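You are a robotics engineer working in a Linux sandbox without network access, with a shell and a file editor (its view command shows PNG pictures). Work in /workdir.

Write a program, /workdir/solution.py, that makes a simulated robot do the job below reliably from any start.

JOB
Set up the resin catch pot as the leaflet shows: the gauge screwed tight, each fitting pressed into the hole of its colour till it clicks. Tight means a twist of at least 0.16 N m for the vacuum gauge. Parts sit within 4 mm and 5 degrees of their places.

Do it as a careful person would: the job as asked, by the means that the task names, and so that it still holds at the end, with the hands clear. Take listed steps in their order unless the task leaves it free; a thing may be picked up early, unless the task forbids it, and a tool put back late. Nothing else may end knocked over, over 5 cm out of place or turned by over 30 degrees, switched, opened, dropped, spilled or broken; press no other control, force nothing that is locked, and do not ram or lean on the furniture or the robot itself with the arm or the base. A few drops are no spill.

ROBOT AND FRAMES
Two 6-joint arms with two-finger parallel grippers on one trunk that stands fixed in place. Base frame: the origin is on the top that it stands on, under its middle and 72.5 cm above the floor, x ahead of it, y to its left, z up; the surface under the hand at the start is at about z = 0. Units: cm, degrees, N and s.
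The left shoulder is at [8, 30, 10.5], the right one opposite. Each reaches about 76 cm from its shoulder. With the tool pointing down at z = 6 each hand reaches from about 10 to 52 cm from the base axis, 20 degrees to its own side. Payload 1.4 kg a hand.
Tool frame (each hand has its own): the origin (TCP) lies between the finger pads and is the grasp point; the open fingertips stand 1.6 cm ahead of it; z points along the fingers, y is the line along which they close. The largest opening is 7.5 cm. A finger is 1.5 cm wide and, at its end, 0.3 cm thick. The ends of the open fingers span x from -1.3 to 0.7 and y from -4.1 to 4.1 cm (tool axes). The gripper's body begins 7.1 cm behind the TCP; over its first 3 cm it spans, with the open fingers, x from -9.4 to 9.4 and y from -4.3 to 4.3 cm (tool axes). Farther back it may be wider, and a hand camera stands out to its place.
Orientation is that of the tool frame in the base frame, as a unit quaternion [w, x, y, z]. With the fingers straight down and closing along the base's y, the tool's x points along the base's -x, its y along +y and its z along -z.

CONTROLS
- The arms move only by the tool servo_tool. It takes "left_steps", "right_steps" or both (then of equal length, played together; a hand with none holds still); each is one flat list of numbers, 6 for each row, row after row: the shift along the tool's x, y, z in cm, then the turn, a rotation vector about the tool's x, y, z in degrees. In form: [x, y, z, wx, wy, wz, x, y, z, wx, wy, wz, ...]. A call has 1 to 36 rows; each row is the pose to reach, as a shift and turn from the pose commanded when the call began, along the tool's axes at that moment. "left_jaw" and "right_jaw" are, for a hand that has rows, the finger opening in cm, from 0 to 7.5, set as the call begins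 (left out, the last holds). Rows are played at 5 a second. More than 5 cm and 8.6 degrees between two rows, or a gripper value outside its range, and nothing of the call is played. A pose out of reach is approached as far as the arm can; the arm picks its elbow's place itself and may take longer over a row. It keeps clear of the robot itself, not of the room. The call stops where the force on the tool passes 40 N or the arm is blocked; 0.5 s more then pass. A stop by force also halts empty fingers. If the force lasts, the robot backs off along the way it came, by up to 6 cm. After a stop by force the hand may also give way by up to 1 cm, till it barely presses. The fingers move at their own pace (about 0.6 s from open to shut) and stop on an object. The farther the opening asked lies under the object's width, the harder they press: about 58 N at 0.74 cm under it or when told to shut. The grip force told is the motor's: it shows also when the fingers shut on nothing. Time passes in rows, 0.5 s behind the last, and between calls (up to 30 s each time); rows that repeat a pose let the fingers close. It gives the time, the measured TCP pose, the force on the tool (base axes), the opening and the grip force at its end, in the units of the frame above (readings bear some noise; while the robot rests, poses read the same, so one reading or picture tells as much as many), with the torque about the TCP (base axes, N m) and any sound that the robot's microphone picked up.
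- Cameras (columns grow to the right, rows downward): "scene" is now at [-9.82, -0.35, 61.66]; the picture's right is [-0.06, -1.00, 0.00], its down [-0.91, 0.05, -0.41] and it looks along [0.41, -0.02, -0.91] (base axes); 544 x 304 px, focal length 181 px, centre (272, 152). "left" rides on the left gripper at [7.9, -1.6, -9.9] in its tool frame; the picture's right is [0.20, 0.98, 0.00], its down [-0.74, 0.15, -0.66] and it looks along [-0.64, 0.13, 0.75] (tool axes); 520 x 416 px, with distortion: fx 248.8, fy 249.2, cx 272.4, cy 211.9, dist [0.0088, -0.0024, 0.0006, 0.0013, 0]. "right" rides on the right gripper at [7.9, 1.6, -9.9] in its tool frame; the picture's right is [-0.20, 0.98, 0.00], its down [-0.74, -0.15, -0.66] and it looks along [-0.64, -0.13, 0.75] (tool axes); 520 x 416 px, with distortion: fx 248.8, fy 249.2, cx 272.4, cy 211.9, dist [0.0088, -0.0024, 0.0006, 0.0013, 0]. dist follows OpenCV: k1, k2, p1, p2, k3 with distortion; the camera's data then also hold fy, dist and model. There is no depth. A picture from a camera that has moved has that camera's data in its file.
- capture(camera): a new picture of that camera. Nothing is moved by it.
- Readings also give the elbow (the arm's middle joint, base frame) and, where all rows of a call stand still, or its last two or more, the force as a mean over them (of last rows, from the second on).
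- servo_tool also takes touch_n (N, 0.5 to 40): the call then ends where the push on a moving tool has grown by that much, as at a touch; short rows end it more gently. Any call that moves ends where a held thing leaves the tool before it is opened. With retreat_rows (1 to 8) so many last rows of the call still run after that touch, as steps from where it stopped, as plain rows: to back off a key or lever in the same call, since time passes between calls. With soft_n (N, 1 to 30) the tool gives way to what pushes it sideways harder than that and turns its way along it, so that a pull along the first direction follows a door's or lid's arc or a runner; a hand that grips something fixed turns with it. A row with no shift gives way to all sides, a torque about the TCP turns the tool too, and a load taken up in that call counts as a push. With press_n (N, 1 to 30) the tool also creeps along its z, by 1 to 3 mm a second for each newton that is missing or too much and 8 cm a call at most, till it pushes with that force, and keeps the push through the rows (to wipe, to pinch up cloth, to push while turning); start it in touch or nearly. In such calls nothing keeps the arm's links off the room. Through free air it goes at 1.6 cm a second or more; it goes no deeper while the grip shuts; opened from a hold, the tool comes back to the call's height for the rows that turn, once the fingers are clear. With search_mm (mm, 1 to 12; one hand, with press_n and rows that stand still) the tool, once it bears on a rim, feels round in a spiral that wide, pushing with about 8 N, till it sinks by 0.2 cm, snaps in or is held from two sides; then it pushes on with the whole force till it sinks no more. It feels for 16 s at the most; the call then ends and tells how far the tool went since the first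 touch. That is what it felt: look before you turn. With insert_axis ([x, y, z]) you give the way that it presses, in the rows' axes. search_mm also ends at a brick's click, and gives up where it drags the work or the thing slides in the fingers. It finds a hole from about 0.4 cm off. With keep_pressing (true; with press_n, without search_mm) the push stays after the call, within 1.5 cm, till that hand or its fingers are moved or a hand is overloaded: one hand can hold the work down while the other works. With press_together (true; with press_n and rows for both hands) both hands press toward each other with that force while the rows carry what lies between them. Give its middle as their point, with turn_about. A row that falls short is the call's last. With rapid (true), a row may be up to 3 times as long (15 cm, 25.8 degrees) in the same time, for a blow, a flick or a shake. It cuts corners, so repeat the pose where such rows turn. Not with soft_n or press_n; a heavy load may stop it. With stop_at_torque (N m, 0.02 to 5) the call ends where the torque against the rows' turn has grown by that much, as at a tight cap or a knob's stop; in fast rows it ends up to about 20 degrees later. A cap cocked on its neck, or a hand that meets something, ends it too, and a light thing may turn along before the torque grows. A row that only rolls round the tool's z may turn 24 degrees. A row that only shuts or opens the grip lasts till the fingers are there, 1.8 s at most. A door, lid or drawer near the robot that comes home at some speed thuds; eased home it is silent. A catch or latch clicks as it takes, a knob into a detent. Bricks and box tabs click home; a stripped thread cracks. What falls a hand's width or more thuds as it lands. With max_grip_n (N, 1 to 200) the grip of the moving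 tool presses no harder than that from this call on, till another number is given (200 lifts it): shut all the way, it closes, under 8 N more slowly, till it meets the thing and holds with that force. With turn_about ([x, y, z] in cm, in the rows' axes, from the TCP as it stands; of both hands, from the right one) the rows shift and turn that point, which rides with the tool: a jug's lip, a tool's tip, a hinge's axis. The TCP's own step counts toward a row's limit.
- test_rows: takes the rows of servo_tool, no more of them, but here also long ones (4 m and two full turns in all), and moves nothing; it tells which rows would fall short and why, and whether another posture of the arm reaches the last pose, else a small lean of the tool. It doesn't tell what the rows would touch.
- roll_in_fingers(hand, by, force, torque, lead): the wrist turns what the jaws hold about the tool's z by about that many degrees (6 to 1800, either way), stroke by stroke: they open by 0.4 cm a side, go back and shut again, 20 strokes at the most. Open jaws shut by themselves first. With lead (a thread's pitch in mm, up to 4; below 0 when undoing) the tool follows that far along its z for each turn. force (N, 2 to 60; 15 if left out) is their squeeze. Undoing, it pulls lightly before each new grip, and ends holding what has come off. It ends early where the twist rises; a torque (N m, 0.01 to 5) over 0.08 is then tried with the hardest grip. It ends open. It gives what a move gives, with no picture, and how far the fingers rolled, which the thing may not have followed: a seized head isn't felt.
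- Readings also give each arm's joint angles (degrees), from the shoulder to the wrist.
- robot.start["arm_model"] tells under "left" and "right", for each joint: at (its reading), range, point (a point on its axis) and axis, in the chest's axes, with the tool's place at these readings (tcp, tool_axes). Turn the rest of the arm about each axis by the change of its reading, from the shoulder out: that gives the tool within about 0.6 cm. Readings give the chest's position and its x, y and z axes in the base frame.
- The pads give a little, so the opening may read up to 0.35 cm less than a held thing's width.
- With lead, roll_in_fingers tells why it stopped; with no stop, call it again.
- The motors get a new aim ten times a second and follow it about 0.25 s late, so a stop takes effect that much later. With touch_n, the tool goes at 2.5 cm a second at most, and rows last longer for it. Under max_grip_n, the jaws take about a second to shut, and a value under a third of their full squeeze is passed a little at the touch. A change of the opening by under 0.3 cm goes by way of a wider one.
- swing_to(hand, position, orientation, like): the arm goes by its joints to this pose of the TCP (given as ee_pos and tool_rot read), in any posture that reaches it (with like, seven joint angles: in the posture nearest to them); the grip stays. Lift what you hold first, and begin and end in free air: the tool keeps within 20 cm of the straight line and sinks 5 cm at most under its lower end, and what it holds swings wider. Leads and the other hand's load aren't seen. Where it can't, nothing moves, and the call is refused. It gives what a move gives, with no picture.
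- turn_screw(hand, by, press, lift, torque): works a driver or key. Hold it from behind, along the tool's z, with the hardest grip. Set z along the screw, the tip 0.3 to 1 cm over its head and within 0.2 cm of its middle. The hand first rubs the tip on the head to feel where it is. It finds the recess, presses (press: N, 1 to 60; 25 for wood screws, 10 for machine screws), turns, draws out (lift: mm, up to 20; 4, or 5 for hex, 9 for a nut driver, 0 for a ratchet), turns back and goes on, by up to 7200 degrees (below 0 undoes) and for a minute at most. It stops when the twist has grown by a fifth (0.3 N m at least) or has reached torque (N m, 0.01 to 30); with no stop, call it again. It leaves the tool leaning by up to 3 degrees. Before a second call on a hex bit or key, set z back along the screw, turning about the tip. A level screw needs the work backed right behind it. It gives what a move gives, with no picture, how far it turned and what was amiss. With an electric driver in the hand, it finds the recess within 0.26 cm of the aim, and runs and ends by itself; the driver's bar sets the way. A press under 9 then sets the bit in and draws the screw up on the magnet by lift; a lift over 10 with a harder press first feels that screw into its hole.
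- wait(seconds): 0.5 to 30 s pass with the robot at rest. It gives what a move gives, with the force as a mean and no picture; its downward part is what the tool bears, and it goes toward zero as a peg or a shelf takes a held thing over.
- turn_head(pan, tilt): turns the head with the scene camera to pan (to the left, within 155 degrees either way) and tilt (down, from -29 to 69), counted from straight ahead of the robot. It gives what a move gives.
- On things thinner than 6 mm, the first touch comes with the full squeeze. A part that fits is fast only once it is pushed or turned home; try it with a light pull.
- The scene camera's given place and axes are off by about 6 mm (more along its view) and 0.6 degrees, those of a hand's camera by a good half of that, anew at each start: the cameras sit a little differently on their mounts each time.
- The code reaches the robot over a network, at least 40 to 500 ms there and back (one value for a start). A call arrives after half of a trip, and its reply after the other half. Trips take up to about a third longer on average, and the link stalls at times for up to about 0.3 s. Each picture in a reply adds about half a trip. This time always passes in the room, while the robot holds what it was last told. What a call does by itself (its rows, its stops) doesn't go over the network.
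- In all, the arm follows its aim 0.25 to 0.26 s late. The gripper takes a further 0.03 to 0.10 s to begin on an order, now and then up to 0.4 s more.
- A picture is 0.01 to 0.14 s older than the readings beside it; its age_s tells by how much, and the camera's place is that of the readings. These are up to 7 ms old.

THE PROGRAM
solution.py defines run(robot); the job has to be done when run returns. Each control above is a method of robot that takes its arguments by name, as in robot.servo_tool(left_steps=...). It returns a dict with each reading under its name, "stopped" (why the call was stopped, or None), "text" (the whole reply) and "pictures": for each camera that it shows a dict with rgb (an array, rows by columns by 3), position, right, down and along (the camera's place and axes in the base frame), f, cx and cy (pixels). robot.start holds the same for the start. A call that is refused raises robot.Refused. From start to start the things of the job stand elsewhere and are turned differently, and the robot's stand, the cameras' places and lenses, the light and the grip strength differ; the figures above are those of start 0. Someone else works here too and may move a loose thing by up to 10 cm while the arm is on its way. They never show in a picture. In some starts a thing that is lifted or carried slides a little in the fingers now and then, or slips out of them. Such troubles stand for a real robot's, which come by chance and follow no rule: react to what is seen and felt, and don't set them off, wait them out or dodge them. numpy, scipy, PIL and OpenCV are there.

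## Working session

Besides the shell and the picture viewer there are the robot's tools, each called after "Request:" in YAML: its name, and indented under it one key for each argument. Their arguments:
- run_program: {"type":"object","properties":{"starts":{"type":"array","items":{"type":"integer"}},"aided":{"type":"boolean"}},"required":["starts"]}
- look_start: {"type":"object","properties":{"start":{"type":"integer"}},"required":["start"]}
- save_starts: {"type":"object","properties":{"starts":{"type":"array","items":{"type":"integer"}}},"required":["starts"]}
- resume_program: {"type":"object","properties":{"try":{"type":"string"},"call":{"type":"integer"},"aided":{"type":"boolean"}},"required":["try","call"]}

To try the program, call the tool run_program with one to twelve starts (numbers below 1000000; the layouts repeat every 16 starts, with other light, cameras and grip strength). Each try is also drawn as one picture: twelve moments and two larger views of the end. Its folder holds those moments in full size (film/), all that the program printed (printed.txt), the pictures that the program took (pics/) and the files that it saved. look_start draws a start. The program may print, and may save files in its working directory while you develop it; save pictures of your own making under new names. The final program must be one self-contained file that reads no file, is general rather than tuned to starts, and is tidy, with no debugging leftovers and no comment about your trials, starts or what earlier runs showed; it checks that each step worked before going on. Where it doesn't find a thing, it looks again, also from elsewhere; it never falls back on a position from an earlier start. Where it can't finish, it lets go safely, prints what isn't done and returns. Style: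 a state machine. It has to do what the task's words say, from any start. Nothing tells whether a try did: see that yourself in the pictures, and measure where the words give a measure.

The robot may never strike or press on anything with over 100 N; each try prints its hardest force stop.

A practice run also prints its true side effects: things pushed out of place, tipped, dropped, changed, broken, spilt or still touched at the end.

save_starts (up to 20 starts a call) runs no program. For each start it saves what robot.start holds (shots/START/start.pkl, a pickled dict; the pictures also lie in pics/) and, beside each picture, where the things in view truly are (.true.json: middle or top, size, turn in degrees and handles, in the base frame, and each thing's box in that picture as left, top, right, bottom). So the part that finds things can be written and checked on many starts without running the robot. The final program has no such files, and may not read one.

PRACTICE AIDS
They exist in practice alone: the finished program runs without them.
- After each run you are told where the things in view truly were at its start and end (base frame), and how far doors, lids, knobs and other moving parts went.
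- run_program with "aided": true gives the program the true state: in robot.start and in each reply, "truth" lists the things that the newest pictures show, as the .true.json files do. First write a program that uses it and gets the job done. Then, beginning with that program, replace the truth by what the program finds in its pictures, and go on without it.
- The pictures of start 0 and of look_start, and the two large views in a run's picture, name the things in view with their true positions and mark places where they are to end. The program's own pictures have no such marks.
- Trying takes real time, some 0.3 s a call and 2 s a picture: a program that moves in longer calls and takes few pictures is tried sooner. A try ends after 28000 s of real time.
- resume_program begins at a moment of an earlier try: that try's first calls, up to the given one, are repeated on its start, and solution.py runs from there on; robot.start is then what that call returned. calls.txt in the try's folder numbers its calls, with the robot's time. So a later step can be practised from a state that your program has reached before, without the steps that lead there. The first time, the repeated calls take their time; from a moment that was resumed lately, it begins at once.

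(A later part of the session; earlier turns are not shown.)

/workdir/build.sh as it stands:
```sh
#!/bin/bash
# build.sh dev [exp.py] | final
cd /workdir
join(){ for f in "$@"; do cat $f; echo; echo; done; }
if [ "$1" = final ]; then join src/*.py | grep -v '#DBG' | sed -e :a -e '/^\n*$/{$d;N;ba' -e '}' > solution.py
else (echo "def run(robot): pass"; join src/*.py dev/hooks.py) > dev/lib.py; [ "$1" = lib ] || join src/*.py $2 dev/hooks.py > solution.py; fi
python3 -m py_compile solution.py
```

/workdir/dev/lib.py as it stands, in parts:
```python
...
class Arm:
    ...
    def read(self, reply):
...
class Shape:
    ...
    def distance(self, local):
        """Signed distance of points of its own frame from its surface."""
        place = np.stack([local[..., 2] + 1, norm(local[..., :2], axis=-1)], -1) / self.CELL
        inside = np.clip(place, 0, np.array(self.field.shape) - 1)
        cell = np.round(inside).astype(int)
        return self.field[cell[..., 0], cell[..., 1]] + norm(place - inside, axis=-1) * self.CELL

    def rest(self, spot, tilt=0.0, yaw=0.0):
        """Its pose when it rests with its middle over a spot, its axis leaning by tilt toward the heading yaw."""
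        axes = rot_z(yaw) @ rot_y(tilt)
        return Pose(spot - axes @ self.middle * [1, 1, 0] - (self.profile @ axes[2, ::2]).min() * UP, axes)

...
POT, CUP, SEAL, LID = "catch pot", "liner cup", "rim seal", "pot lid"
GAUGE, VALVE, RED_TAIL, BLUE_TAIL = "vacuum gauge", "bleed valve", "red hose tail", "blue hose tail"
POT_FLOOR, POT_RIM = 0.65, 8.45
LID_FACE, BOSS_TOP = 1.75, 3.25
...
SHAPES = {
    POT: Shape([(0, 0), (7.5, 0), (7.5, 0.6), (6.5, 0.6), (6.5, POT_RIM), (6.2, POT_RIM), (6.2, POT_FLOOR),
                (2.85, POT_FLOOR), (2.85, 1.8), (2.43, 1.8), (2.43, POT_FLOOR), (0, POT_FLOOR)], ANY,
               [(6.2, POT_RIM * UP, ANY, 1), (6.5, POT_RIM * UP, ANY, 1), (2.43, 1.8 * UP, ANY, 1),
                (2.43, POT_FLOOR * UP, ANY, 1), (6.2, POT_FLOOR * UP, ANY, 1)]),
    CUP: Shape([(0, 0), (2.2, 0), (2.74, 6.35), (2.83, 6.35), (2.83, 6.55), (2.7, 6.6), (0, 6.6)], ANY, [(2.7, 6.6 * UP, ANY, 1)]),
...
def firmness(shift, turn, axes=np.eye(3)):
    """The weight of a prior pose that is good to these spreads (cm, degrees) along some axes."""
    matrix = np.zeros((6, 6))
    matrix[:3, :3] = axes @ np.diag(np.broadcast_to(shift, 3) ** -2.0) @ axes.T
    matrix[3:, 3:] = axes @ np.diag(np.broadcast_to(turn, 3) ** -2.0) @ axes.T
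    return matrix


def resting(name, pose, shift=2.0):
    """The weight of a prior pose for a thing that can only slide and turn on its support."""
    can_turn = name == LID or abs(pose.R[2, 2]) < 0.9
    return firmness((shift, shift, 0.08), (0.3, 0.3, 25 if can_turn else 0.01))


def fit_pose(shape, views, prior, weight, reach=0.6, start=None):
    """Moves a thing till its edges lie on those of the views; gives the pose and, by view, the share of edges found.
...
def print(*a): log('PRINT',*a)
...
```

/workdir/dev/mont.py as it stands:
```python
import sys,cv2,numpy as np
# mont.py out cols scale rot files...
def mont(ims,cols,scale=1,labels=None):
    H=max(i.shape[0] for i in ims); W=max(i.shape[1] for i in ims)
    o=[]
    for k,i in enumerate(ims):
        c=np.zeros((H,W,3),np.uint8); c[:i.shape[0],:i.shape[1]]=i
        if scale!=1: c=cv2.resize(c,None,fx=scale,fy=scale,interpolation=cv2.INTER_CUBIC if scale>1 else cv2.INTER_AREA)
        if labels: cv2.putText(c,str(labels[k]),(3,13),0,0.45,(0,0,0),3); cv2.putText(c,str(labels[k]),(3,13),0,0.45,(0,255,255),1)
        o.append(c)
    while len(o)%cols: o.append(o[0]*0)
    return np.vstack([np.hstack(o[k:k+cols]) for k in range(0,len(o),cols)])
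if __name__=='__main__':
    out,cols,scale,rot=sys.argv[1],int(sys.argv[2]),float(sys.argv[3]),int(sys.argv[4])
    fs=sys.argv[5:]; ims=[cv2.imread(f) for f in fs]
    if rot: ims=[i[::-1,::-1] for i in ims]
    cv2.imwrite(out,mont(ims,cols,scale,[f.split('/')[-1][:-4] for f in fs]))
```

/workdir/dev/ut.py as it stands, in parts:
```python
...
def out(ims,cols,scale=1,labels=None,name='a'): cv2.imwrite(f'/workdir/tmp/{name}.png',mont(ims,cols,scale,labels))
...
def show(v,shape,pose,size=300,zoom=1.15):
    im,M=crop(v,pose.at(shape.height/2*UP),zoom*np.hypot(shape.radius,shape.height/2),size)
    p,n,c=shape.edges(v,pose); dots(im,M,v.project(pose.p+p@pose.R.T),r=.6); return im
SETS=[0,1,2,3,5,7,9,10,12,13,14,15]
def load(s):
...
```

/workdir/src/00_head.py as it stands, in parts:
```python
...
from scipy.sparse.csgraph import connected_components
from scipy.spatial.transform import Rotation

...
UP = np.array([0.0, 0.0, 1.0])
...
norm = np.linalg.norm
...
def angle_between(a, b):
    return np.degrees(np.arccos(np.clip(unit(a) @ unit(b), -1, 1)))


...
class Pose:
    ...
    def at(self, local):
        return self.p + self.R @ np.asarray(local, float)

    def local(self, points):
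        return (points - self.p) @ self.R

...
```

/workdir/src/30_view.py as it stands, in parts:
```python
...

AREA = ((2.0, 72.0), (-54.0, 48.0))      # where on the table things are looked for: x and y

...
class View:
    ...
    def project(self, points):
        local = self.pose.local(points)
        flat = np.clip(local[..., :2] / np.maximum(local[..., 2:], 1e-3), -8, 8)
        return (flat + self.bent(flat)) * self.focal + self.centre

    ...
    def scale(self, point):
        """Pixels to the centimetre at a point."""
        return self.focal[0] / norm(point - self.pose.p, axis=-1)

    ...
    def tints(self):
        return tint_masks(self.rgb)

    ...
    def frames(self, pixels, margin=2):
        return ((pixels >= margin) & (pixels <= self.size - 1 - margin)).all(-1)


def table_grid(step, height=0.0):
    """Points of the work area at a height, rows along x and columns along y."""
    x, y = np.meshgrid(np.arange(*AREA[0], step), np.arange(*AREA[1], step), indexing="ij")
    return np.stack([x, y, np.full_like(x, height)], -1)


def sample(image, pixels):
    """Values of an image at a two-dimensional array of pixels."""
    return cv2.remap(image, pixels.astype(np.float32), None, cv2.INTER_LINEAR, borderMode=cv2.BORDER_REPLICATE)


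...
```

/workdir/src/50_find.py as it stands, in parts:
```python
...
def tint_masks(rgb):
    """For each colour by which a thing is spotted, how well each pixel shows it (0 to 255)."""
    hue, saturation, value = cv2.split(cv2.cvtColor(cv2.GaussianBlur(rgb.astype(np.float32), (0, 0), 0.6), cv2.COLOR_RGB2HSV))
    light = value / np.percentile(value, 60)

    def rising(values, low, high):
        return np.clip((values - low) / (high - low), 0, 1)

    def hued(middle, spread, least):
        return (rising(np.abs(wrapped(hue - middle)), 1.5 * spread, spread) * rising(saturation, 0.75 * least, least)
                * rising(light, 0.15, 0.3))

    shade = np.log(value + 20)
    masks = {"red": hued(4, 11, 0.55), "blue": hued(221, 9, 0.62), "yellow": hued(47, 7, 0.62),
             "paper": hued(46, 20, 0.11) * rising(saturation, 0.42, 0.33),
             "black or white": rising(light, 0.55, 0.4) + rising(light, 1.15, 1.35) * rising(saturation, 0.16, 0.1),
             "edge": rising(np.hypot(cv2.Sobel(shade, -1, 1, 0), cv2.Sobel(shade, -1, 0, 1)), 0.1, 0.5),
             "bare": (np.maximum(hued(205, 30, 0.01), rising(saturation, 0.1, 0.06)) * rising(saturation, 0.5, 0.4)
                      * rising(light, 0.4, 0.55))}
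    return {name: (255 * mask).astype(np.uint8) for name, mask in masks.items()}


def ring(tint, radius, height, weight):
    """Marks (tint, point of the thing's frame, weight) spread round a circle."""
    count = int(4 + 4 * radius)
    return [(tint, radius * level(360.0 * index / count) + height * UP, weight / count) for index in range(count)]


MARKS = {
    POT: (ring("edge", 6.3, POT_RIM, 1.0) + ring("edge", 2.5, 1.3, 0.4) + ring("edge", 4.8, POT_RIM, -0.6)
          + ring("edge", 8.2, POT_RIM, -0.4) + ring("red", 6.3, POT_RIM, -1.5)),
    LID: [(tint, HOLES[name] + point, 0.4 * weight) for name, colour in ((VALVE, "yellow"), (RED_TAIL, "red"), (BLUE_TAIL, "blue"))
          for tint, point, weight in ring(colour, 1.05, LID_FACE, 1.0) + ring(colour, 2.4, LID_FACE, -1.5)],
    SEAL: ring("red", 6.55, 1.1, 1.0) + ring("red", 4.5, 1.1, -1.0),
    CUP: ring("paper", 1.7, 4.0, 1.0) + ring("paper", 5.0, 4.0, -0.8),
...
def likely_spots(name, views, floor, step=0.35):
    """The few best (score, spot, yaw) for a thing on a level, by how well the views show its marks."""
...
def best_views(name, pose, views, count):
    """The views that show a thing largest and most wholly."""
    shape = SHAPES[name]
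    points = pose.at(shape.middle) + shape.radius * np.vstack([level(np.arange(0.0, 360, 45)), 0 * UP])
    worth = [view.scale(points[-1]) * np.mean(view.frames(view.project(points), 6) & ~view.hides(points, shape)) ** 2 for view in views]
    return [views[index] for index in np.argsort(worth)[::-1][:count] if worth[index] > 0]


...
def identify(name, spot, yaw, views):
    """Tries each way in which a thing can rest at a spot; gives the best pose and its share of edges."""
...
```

```bash
cd /workdir && python3 - <<'E'
s=open('src/50_find.py').read()
s=s.replace("rising(saturation, 0.75 * least, least)","rising(saturation, 0.6 * least, least)")
s=s.replace('''hued(4, 11, 0.55), "blue": hued(221, 9, 0.62), "yellow": hued(47, 7, 0.62)''','''hued(4, 11, 0.5), "blue": hued(221, 9, 0.58), "yellow": hued(49, 7, 0.5)''')
s=s.replace('''ring(colour, 2.4, LID_FACE, -1.5)],''','''ring(colour, 2.4, LID_FACE, -1.5)]
         + ring("edge", 1.2, 2.5, 0.3) + ring("red", 6.8, LID_FACE, -1.0),''')
open('src/50_find.py','w').write(s)
s=open('src/30_view.py').read()
s=s.replace("AREA = ((2.0, 72.0)","AREA = ((1.0, 77.0)")
open('src/30_view.py','w').write(s)
E
cat > src/55_bench.py <<'E'
# ---------------------------------------------------------------- what stands where

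POSTS = [((0.0, 0.0), 4.5, 70.0), ((6.0, 30.0), 5.5, 15.0), ((6.0, -30.0), 5.5, 15.0)]     # mast and arm feet: place, radius, height
SURE = 0.55                                          # the share of its edges by which a thing counts as seen


class Bench:
    """The poses of the job's things, and a map of all else that stands on the table."""
    CELL = 0.6

    def __init__(self):
        self.things = {}
        self.grid = table_grid(self.CELL)
        self.heights = np.zeros(self.grid.shape[:2])
        self.field = None

    def screens(self):
        return [(SHAPES[name], pose) for name, pose in self.things.items()]

    def cells(self, points):
        return np.moveaxis((points - self.grid[0, 0]) / self.CELL, -1, 0)

    def from_things(self, points, skip=()):
        """Distance of points from the nearest of the job's things."""
        gap = np.full(points.shape[:-1], 6.0)
        for name, pose in self.things.items():
            if name not in skip:
                shape = SHAPES[name]
                near = norm(points - pose.at(shape.middle), axis=-1) < 6 + np.hypot(shape.radius, shape.height / 2)
                gap[near] = np.minimum(gap[near], shape.distance(pose.local(points[near])))
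        return gap

    def from_fixtures(self, points):
        """Distance of points from the mapped surroundings and the robot's own posts."""
        gap = ndimage.map_coordinates(self.field, self.cells(points), order=1, mode="nearest")
        for place, radius, height in POSTS:
            gap = np.minimum(gap, np.maximum(norm(points[..., :2] - place, axis=-1) - radius, points[..., 2] - height))
        return gap

    def chart(self, views, cloud):
        """Maps the surroundings: low things hide the bare table from all sides, tall ones carry points of the cloud."""
        solid = np.ones(self.heights.shape, bool)
        for height in np.arange(0.0, 9.0):
            solid &= self.from_things(self.grid + height * UP) > 0.7
        for height in np.arange(1, 6) * self.CELL:
            bare = np.zeros(solid.shape)
            for view in views:
                pixels = view.project(self.grid + height * UP)
                bare += view.frames(pixels) & (sample(cv2.erode(view.tints["bare"], np.ones((3, 3))), pixels) > 128)
            solid = ndimage.binary_opening(solid & (ndimage.median_filter(bare, 3) < 2), np.ones((3, 3)))
            self.heights[solid] = height + self.CELL / 2
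        cloud = cloud[(cloud[:, 2] > 2.5) & (self.from_things(cloud) > 2.5)]
        crowded = KDTree(cloud).query_ball_point(cloud, 2.5, return_length=True) >= 4
        tall, cells = np.zeros(solid.shape), np.round(self.cells(cloud)[:2]).astype(int).T
        inside = crowded & ((cells >= 0) & (cells < solid.shape)).all(1)
        np.maximum.at(tall, tuple(cells[inside].T), cloud[inside, 2])
        tall *= ndimage.binary_dilation(self.heights > 0, iterations=4)
        self.heights = np.maximum(self.heights, ndimage.grey_dilation(ndimage.grey_closing(tall, (11, 25)), (3, 9)))
        filled = np.arange(0, 32, self.CELL) < self.heights[..., None]
        outside, within = ndimage.distance_transform_edt(~filled), ndimage.distance_transform_edt(filled)
        self.field = np.where(filled, 0.5 - within, outside - 0.5) * self.CELL

    def may_hold(self, name, spot):
        """Whether there is room for a thing at a spot of the table."""
        others = [other for other in self.things if other != name and self.things[other].p[2] < POT_RIM / 2]
        return (all(norm((self.things[other].at(SHAPES[other].middle) - spot)[:2]) > 0.7 * (SHAPES[other].radius + SHAPES[name].radius)
                    or (other == SEAL and norm(self.things[other].p - spot) < 6 - SHAPES[name].radius) for other in others)
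                and ndimage.map_coordinates(ndimage.grey_erosion(self.heights, 5), self.cells(spot[None])[:2], order=0)[0] == 0)

    def find(self, name, views, floor=0.0, allowed=None):
        """Searches views for a thing on a level and notes its pose; tells whether it was found."""
        self.things.pop(name, None)
        for view in views:
            view.screens = self.screens()
        spots = [(spot, yaw) for _, spot, yaw in likely_spots(name, views, floor) if (allowed or self.may_hold)(name, spot)]
        best = SURE
        for spot, yaw in spots[:5]:
            pose, share = identify(name, spot, yaw, best_views(name, SHAPES[name].rest(spot), views, 3) or views[:1])
            if share > best:
                self.things[name], best = pose, share
            if share > SURE + 0.1:
                break
        return name in self.things
E
sed -i 's/^from scipy.spatial.transform import Rotation/from scipy.spatial import KDTree\n&/' src/00_head.py
./build.sh lib; cd dev; cat > det.py <<'E'
from ut import *
LG=[]; lib.log=lambda *a:LG.append(a)
for s in map(int,sys.argv[1:]):
    arms,V,P,T=load(s); line=''; b=Bench(); t=time.time()
    for n in MARKS:
        LG.clear(); ok=b.find(n,V); c=T[n][0]['c']; line+=n.split()[-1][:4] if 'tail' not in n else n[:3]
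        if ok:
            p=b.things[n]; e=norm(p.at(SHAPES[n].middle)-c); tl=angle_between(p.R[:,2],UP); line+=' %.1f t%d n%d %s|'%(e,tl,len(LG),(100*LG[-1][4]).round().tolist())
        if not ok or e>1 or abs(tl-T[n][0]['tilt'])>5 or tl>5: print('  !!',s,n,c,T[n][0]['tilt'],*[l[2:] for l in LG],sep='\n     ' if len(LG)>1 else ' ')
    t1=time.time(); b.chart(V,P); print(s,line.replace('.0,','').replace('.0]',']'),'%.0fs %.0fs'%(t1-t,time.time()-t1))
    pickle.dump(b,open(f'/workdir/cache/b{s}.pkl','wb'))
E
cat > t.py <<'E'
from ut import *
ims=[]
for s in SETS:
    b=pickle.load(open(f'/workdir/cache/b{s}.pkl','rb')); im=cv2.applyColorMap((np.sqrt(b.heights/27).clip(0,1)*255).astype(np.uint8),cv2.COLORMAP_JET); im[b.heights==0]=0
    im[np.min([b.from_things(b.grid+h*UP) for h in (.3,1,2,3)],0)<.1]=255; ims.append(im[::-1,::-1])
out(ims,4,2,SETS)
E
export OMP_NUM_THREADS=1 OPENBLAS_NUM_THREADS=1; (python3 det.py 0 1 2 3 5 7 > /tmp/d0 & python3 det.py 9 10 12 13 14 15 > /tmp/d1; wait); cat /tmp/d0 /tmp/d1; python3 t.py
```

```text
  !!
     0
     red hose tail
     [ 47.59 -17.32   2.3 ]
     0
     (array([ 47.55, -17.45,   2.25]), array([-0.01,  0.  ,  1.  ]), array([0.62, 0.42, 0.45]), array([0.5 , 0.17, 0.24, 0.25, 0.3 , 0.28, 0.2 , 0.41, 0.14, 0.43]))
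     (array([13.76, -5.02,  0.93]), array([ 0.24, -0.97, -0.  ]), array([0.32, 0.37, 0.4 ]), array([0.17, 0.05, 0.08, 0.21, 0.35, 0.08, 0.06, 0.4 , 0.21, 0.08]))
     (array([25.89, -2.28,  0.88]), array([ 0.32, -0.95, -0.  ]), array([0.47, 0.33, 0.17]), array([0.11, 0.07, 0.14, 0.24, 0.24, 0.07, 0.17, 0.28, 0.31, 0.03]))
     (array([13.56, -1.31,  1.01]), array([ 0.11,  0.99, -0.  ]), array([0.4 , 0.4 , 0.46]), array([0.15, 0.09, 0.18, 0.42, 0.07, 0.08, 0.4 , 0.28, 0.09, 0.2 ]))
     (array([24.33,  1.78,  1.01]), array([ 0.71, -0.71, -0.  ]), array([0.39, 0.39, 0.34]), array([0.08, 0.22, 0.06, 0.3 , 0.35, 0.24, 0.09, 0.24, 0.35, 0.07]))
0 pot 0.2 t0 n1 [68 68 62]|lid 0.1 t0 n1 [78 90 82]|seal 0.1 t0 n1 [87 81 94]|cup 0.3 t0 n1 [86 79 70]|gaug 0.2 t0 n1 [84 85 77]|valv 0.0 t0 n1 [86 77 88]|redblu 0.3 t0 n1 [76 72 70]| 10s 0s
1 pot 0.3 t0 n1 [57 68 72]|lid 0.1 t0 n1 [83 89 82]|seal 0.1 t0 n1 [78 83 86]|cup 0.3 t0 n1 [81 79 70]|gaug 0.1 t0 n1 [97 80 75]|valv 0.3 t0 n1 [81 84 74]|red 0.1 t0 n1 [69 67 68]|blu 0.1 t0 n1 [78 71 71]| 7s 0s
  !! 2 red hose tail [ 29.32 -41.77   1.  ] 90 (array([ 29.15, -41.77,   0.89]), array([-0.04, -1.  ,  0.  ]), array([0.77, 0.55, 0.61]), array([0.45, 0.12, 0.19, 0.5 , 0.17, 0.17, 0.24, 0.64, 0.18, 0.23]))
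2 pot 0.1 t0 n1 [58 70 70]|lid 0.1 t0 n1 [86 84 87]|seal 0.1 t0 n1 [87 66 84]|cup 0.1 t0 n1 [75 80 67]|gaug 0.2 t0 n1 [91 75 64]|valv 0.0 t0 n1 [80 67 66]|red 0.2 t89 n1 [77 55 61]|blu 0.1 t0 n1 [66 76 71]| 8s 0s
3 pot 0.1 t0 n5 [38 43 39]|lid 0.2 t0 n1 [89 91 79]|seal 0.2 t0 n1 [81 75 61]|cup 0.0 t0 n1 [65 59 86]|gaug 0.1 t0 n1 [77 77 79]|valv 0.1 t0 n1 [72 93 88]|red 0.2 t0 n5 [31 33 29]|blu 0.2 t0 n1 [69 89 77]| 11s 0s
  !!
     5
     red hose tail
     [ 50.69 -26.91   2.3 ]
     0
     (array([ 50.74, -26.97,   2.28]), array([-0.01,  0.  ,  1.  ]), array([0.59, 0.49, 0.53]), array([0.53, 0.17, 0.17, 0.36, 0.22, 0.22, 0.21, 0.35, 0.18, 0.49]))
     (array([15.04, -7.52,  0.71]), array([-0.48, -0.88, -0.  ]), array([0.43, 0.46, 0.21]), array([0.07, 0.11, 0.23, 0.3 , 0.05, 0.05, 0.39, 0.21, 0.04, 0.06]))
     (array([ 15.13, -12.81,   0.97]), array([ 0.28, -0.96, -0.  ]), array([0.35, 0.46, 0.26]), array([0.16, 0.07, 0.09, 0.18, 0.32, 0.09, 0.05, 0.33, 0.24, 0.19]))
     (array([25.59, -5.8 ,  1.15]), array([ 0.66, -0.75,  0.  ]), array([0.32, 0.29, 0.35]), array([0.11, 0.11, 0.06, 0.2 , 0.28, 0.09, 0.05, 0.15, 0.31, 0.05]))
     (array([22.42, -3.45,  1.01]), array([ 0.82, -0.58,  0.  ]), array([0.57, 0.26, 0.23]), array([0.17, 0.2 , 0.06, 0.07, 0.24, 0.18, 0.11, 0.06, 0.37, 0.31]))
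5 pot 0.2 t0 n1 [68 66 66]|lid 0.1 t0 n1 [92 86 87]|seal 0.1 t0 n1 [90 81 87]|cup 0.2 t0 n1 [90 88 81]|gaug 0.1 t0 n1 [92 70 72]|valv 0.1 t0 n1 [92 92 92]|redblu 0.2 t0 n1 [65 57 63]| 9s 0s
7 pot 0.2 t0 n1 [69 68 76]|lid 0.1 t0 n1 [93 77 82]|seal 0.2 t0 n1 [71 89 87]|cup 0.3 t0 n1 [86 74 56]|gaug 0.1 t0 n1 [95 76 94]|valv 0.1 t0 n1 [49 92 90]|red 0.1 t0 n5 [38 30 29]|blu 0.2 t0 n1 [65 74 76]| 9s 0s
  !!
     9
     vacuum gauge
     [ 52.02 -13.66   1.7 ]
     60
     (array([2.43, 0.45, 2.34]), array([ 0., -0.,  1.]), array([0.18, 0.12, 0.17]), array([0.15, 0.09, 0.07, 0.13, 0.15, 0.12, 0.11, 0.09, 0.07, 0.09, 0.1 , 0.11, 0.11, 0.13, 0.12, 0.11, 0.09, 0.09]))
     (array([ 51.33, -12.14,   2.25]), array([-0.05, -1.  ,  0.  ]), array([0.06, 0.09, 0.36]), array([0.07, 0.09, 0.13, 0.1 , 0.11, 0.1 , 0.1 , 0.12, 0.08, 0.12, 0.11, 0.11, 0.1 , 0.14, 0.1 , 0.15, 0.11, 0.15]))
     (array([50.87, 13.67,  2.32]), array([ 0., -0.,  1.]), array([0.09, 0.06, 0.12]), array([0.08, 0.07, 0.06, 0.09, 0.03, 0.03, 0.09, 0.09, 0.09, 0.04, 0.07, 0.08, 0.1 , 0.12, 0.04, 0.07, 0.09, 0.09]))
     (array([  8.14, -26.54,   2.14]), array([-0.02, -1.  , -0.  ]), array([0.14, 0.15, 0.27]), array([0.08, 0.05, 0.05, 0.13, 0.09, 0.09, 0.11, 0.11, 0.04, 0.12, 0.05, 0.12, 0.09, 0.14, 0.13, 0.18, 0.06, 0.11]))
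     (array([51.13,  3.94,  2.22]), array([ 0.74, -0.67, -0.  ]), array([0.17, 0.18, 0.11]), array([0.09, 0.12, 0.09, 0.12, 0.09, 0.07, 0.11, 0.15, 0.14, 0.11, 0.11, 0.07, 0.06, 0.09, 0.09, 0.06, 0.15, 0.08]))
9 pot 0.3 t0 n5 [27 36 31]|lid 0.2 t0 n1 [86 79 85]|seal 0.2 t0 n1 [80 82 90]|cup 0.3 t0 n1 [70 88 72]|gaugvalv 0.3 t0 n1 [64 69 87]|red 0.2 t0 n5 [36 33 29]|blu 0.3 t0 n1 [97 54 70]| 18s 0s
  !!
     10
     vacuum gauge
     [ 60.85 -21.04   2.4 ]
     180
     (array([ 58.44, -20.02,   2.34]), array([ 0.63, -0.78,  0.  ]), array([0.23, 0.33, 0.31]), array([0.17, 0.14, 0.12, 0.09, 0.08, 0.12, 0.13, 0.17, 0.15, 0.19, 0.13, 0.07, 0.07, 0.12, 0.11, 0.18, 0.28, 0.13]))
     (array([53.57, 28.8 ,  2.2 ]), array([-0., -0.,  1.]), array([0.12, 0.12, 0.06]), array([0.1 , 0.09, 0.06, 0.06, 0.07, 0.07, 0.06, 0.09, 0.11, 0.09, 0.08, 0.08, 0.07, 0.05, 0.07, 0.05, 0.09, 0.06]))
     (array([54.27, 18.79,  2.36]), array([ 0., -0.,  1.]), array([0.19, 0.09, 0.07]), array([0.13, 0.11, 0.09, 0.08, 0.1 , 0.09, 0.09, 0.09, 0.11, 0.13, 0.07, 0.12, 0.09, 0.08, 0.12, 0.12, 0.1 , 0.06]))
     (array([53.73,  9.07,  2.41]), array([-0.,  0.,  1.]), array([0.14, 0.1 , 0.17]), array([0.13, 0.1 , 0.16, 0.12, 0.09, 0.07, 0.13, 0.14, 0.13, 0.09, 0.16, 0.16, 0.13, 0.08, 0.11, 0.09, 0.11, 0.15]))
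     (array([54.22, -1.61,  2.28]), array([1.  , 0.03, 0.  ]), array([0.19, 0.15, 0.24]), array([0.14, 0.12, 0.15, 0.16, 0.13, 0.07, 0.13, 0.16, 0.14, 0.19, 0.17, 0.11, 0.05, 0.11, 0.08, 0.1 , 0.15, 0.11]))
10 pot 0.1 t0 n1 [67 71 67]|lid 0.1 t0 n1 [95 91 87]|seal 0.1 t0 n1 [87 80 85]|cup 0.1 t0 n1 [86 80 82]|gaugvalv 0.2 t0 n1 [87 83 74]|red 0.1 t0 n1 [83 72 75]|blu 0.1 t0 n1 [71 86 65]| 12s 0s
  !!
     12
     catch pot
     [38.47 23.52  4.3 ]
     0
     (array([38.52, 23.7 ,  3.96]), array([0.01, 0.02, 1.  ]), array([0.55, 0.45, 0.6 ]), array([0.53]))
     (array([72.67,  0.01,  4.21]), array([ 0., -0.,  1.]), array([0.26, 0.3 , 0.47]), array([0.31]))
     (array([ 13.81, -47.41,   4.46]), array([-0.,  0.,  1.]), array([0.21, 0.37, 0.11]), array([0.22]))
     (array([ 23.87, -46.69,   3.98]), array([0.01, 0.01, 1.  ]), array([0.29, 0.35, 0.31]), array([0.28]))
     (array([ 7.32, 26.74,  4.28]), array([0.  , 0.01, 1.  ]), array([0.23, 0.27, 0.21]), array([0.23]))
  !!
     12
     liner cup
     [21.25 17.58  3.3 ]
     0
     (array([ 37.62, -52.02,   2.62]), array([0.1 , 0.99, 0.11]), array([0.35, 0.31, 0.41]), array([0.21, 0.19, 0.16, 0.3 , 0.22, 0.24, 0.19, 0.2 , 0.21, 0.19]))
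     (array([ 50.51, -52.3 ,   2.47]), array([ 0.02, -1.  ,  0.1 ]), array([0.33, 0.16, 0.29]), array([0.21, 0.13, 0.18, 0.25, 0.17, 0.17, 0.21, 0.27, 0.18, 0.17]))
     (array([ 57.07, -52.51,   3.48]), array([ 0., -0.,  1.]), array([0.27, 0.27, 0.3 ]), array([0.27, 0.18, 0.16, 0.19, 0.17, 0.16, 0.16, 0.21, 0.16, 0.23]))
     (array([ 63.83, -52.06,   2.4 ]), array([-0.99, -0.04,  0.09]), array([0.29, 0.32, 0.21]), array([0.18, 0.19, 0.15, 0.18, 0.21, 0.25, 0.17, 0.16, 0.14, 0.16]))
     (array([ 19.39, -43.61,   2.35]), array([ 0.99, -0.02,  0.1 ]), array([0.44, 0.42, 0.5 ]), array([0.27, 0.44, 0.27, 0.28, 0.25, 0.4 , 0.29, 0.26, 0.25, 0.27]))
  !! 12 bleed valve [ 34.78 -14.21   1.8 ] 180 (array([ 34.75, -14.32,   1.6 ]), array([ 0.,  0., -1.]), array([0.82, 0.46, 0.55]), array([0.27, 0.26, 0.34, 0.38, 0.18, 0.27, 0.32, 0.21, 0.16, 0.23, 0.39, 0.43, 0.17, 0.21, 0.34, 0.23, 0.2 , 0.59]))
  !!
     12
     red hose tail
     [ 53.65 -30.41   2.3 ]
     0
     (array([ 53.88, -30.45,   2.29]), array([-0., -0.,  1.]), array([0.46, 0.45, 0.4 ]), array([0.42, 0.15, 0.18, 0.25, 0.27, 0.3 , 0.21, 0.32, 0.2 , 0.36]))
     (array([16.51, -1.08,  1.02]), array([-0.47, -0.88,  0.  ]), array([0.34, 0.32, 0.34]), array([0.15, 0.1 , 0.3 , 0.3 , 0.08, 0.06, 0.34, 0.25, 0.09, 0.24]))
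     (array([16.48, -5.49,  0.97]), array([-0.46,  0.89, -0.  ]), array([0.39, 0.38, 0.38]), array([0.15, 0.1 , 0.08, 0.19, 0.37, 0.05, 0.07, 0.31, 0.3 , 0.19]))
     (array([28.76, -3.49,  0.8 ]), array([ 0.26,  0.97, -0.  ]), array([0.52, 0.27, 0.33]), array([0.1 , 0.06, 0.35, 0.27, 0.17, 0.07, 0.21, 0.34, 0.23, 0.05]))
     (array([28.28, -5.63,  1.05]), array([ 0.3 ,  0.95, -0.  ]), array([0.23, 0.26, 0.33]), array([0.17, 0.05, 0.25, 0.28, 0.09, 0.05, 0.23, 0.25, 0.06, 0.07]))
  !! 12 blue hose tail [39.02  6.61  2.3 ] 0 (array([38.95,  6.68,  2.32]), array([-0.,  0.,  1.]), array([0.56, 0.52, 0.47]), array([0.48, 0.32, 0.21, 0.12, 0.19, 0.24, 0.25, 0.2 , 0.23, 0.4 ]))
12 potlid 0.1 t0 n1 [72 70 75]|seal 0.1 t0 n1 [68 77 74]|cupgaug 0.2 t0 n1 [79 66 69]|valv 0.2 t179 n1 [82 46 55]|redblu 14s 0s
  !!
     13
     vacuum gauge
     [ 56.9  -14.28   1.6 ]
     61
     (array([2.87, 0.25, 2.23]), array([ 0., -0.,  1.]), array([0.15, 0.18, 0.08]), array([0.13, 0.07, 0.09, 0.1 , 0.14, 0.09, 0.12, 0.1 , 0.08, 0.1 , 0.13, 0.11, 0.13, 0.11, 0.15, 0.11, 0.11, 0.07]))
     (array([ 57.03, -14.24,   1.55]), array([0.87, 0.05, 0.5 ]), array([0.52, 0.37, 0.49]), array([0.2 , 0.45, 0.17, 0.15, 0.26, 0.28, 0.13, 0.17, 0.18, 0.43, 0.17, 0.19, 0.17, 0.16, 0.12, 0.22, 0.31, 0.25]))
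     (array([50.79,  1.84,  2.22]), array([ 1.  , -0.02,  0.  ]), array([0.13, 0.14, 0.23]), array([0.08, 0.11, 0.15, 0.15, 0.11, 0.03, 0.05, 0.1 , 0.08, 0.16, 0.06, 0.07, 0.08, 0.11, 0.11, 0.09, 0.11, 0.1 ]))
     (array([51.59, 22.59,  1.68]), array([-0.56, -0.66,  0.5 ]), array([0.17, 0.14, 0.12]), array([0.08, 0.07, 0.05, 0.06, 0.1 , 0.1 , 0.15, 0.1 , 0.09, 0.11, 0.09, 0.03, 0.05, 0.1 , 0.1 , 0.09, 0.12, 0.06]))
     (array([49.91, -7.04,  2.37]), array([0., 0., 1.]), array([0.1 , 0.11, 0.16]), array([0.11, 0.1 , 0.12, 0.12, 0.1 , 0.1 , 0.05, 0.06, 0.1 , 0.07, 0.09, 0.09, 0.08, 0.07, 0.08, 0.04, 0.07, 0.07]))
13 pot 0.3 t1 n5 [31 25 33]|lid 0.1 t0 n1 [78 81 53]|seal 0.1 t0 n1 [86 82 96]|cup 0.2 t0 n1 [84 85 72]|gaugvalv 0.1 t0 n1 [95 73 50]|red 0.1 t0 n1 [96 57 59]|blu 0.1 t0 n1 [79 59 62]| 14s 0s
  !! 14 red hose tail [ 37.14 -35.66   1.  ] 90 (array([ 37.22, -35.62,   0.95]), array([-0.24, -0.97,  0.  ]), array([0.68, 0.64, 0.64]), array([0.46, 0.24, 0.39, 0.49, 0.2 , 0.24, 0.58, 0.65, 0.14, 0.27]))
14 pot 0.2 t0 n5 [37 22 40]|lid 0.1 t0 n1 [85 80 80]|seal 0.1 t0 n1 [87 80 85]|cup 0.1 t0 n1 [54 77 77]|gaug 0.2 t0 n1 [88 57 68]|valv 0.1 t0 n1 [84 82 73]|red 0.1 t89 n1 [68 64 64]|blu 0.1 t0 n1 [68 65 61]| 8s 0s
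  !!
     15
     red hose tail
     [ 58.58 -38.63   2.3 ]
     0
     (array([ 58.82, -38.57,   2.28]), array([-0., -0.,  1.]), array([0.55, 0.58, 0.51]), array([0.55, 0.17, 0.22, 0.17, 0.33, 0.35, 0.28, 0.14, 0.16, 0.43]))
     (array([ 35.93, -19.03,   1.02]), array([0.3 , 0.95, 0.  ]), array([0.41, 0.31, 0.29]), array([0.29, 0.05, 0.35, 0.34, 0.23, 0.13, 0.29, 0.32, 0.31, 0.24]))
     (array([ 34.8 , -21.67,   1.01]), array([0.69, 0.72, 0.  ]), array([0.47, 0.32, 0.28]), array([0.14, 0.08, 0.34, 0.24, 0.08, 0.1 , 0.28, 0.25, 0.05, 0.14]))
     (array([ 25.93, -22.8 ,   2.2 ]), array([-0., -0.,  1.]), array([0.07, 0.32, 0.27]), array([0.28, 0.07, 0.16, 0.09, 0.21, 0.09, 0.12, 0.06, 0.23, 0.2 ]))
     (array([ 23.81, -15.51,   0.79]), array([ 0.23,  0.97, -0.  ]), array([0.34, 0.54, 0.47]), array([0.15, 0.09, 0.34, 0.37, 0.07, 0.06, 0.33, 0.31, 0.11, 0.06]))
15 pot 0.1 t0 n5 [30 34 29]|lid 0.1 t0 n1 [94 78 81]|seal 0.1 t0 n1 [88 89 89]|cup 0.3 t0 n1 [90 86 86]|gaug 0.1 t0 n1 [77 81 65]|valv 0.1 t0 n1 [91 68 61]|redblu 0.2 t0 n1 [78 69 57]| 11s 0s
```

View /workdir/tmp/a.png

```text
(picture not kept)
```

```bash
cd /workdir
cd dev; cat > t.py <<'E'
from ut import *
lib.log=lambda *a:None
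ims=[];L=[]
for s,n,tl,k in [(0,RED_TAIL,0,2),(12,RED_TAIL,0,2),(12,BLUE_TAIL,0,1),(2,RED_TAIL,90,1),(12,VALVE,180,2),(9,GAUGE,60,3),(13,GAUGE,60,3),(10,GAUGE,180,2),(12,POT,0,1),(12,CUP,0,1)]:
    arms,V,P,T=load(s); c=T[n][0]['c']*[1,1,0]; sh=SHAPES[n]; vs=best_views(n,sh.rest(c),V,3)
    p,sc=max([fit_pose(sh,vs,sh.rest(c,tl,y),resting(n,sh.rest(c,tl,y)),1.) for y in (range(0,360,45) if tl%180 else [0])],key=lambda f:np.nansum(f[1]))
    for v,x in zip(vs[:k],sc): ims.append(show(v,sh,fit_pose(sh,[v],p,firmness(.1,.1),.2)[0],270)); L.append('%d %.2f sc%.0f'%(s,x,v.scale(p.p)))
out(ims,6,1,L)
E
python3 t.py
```

```text
(no output)
```

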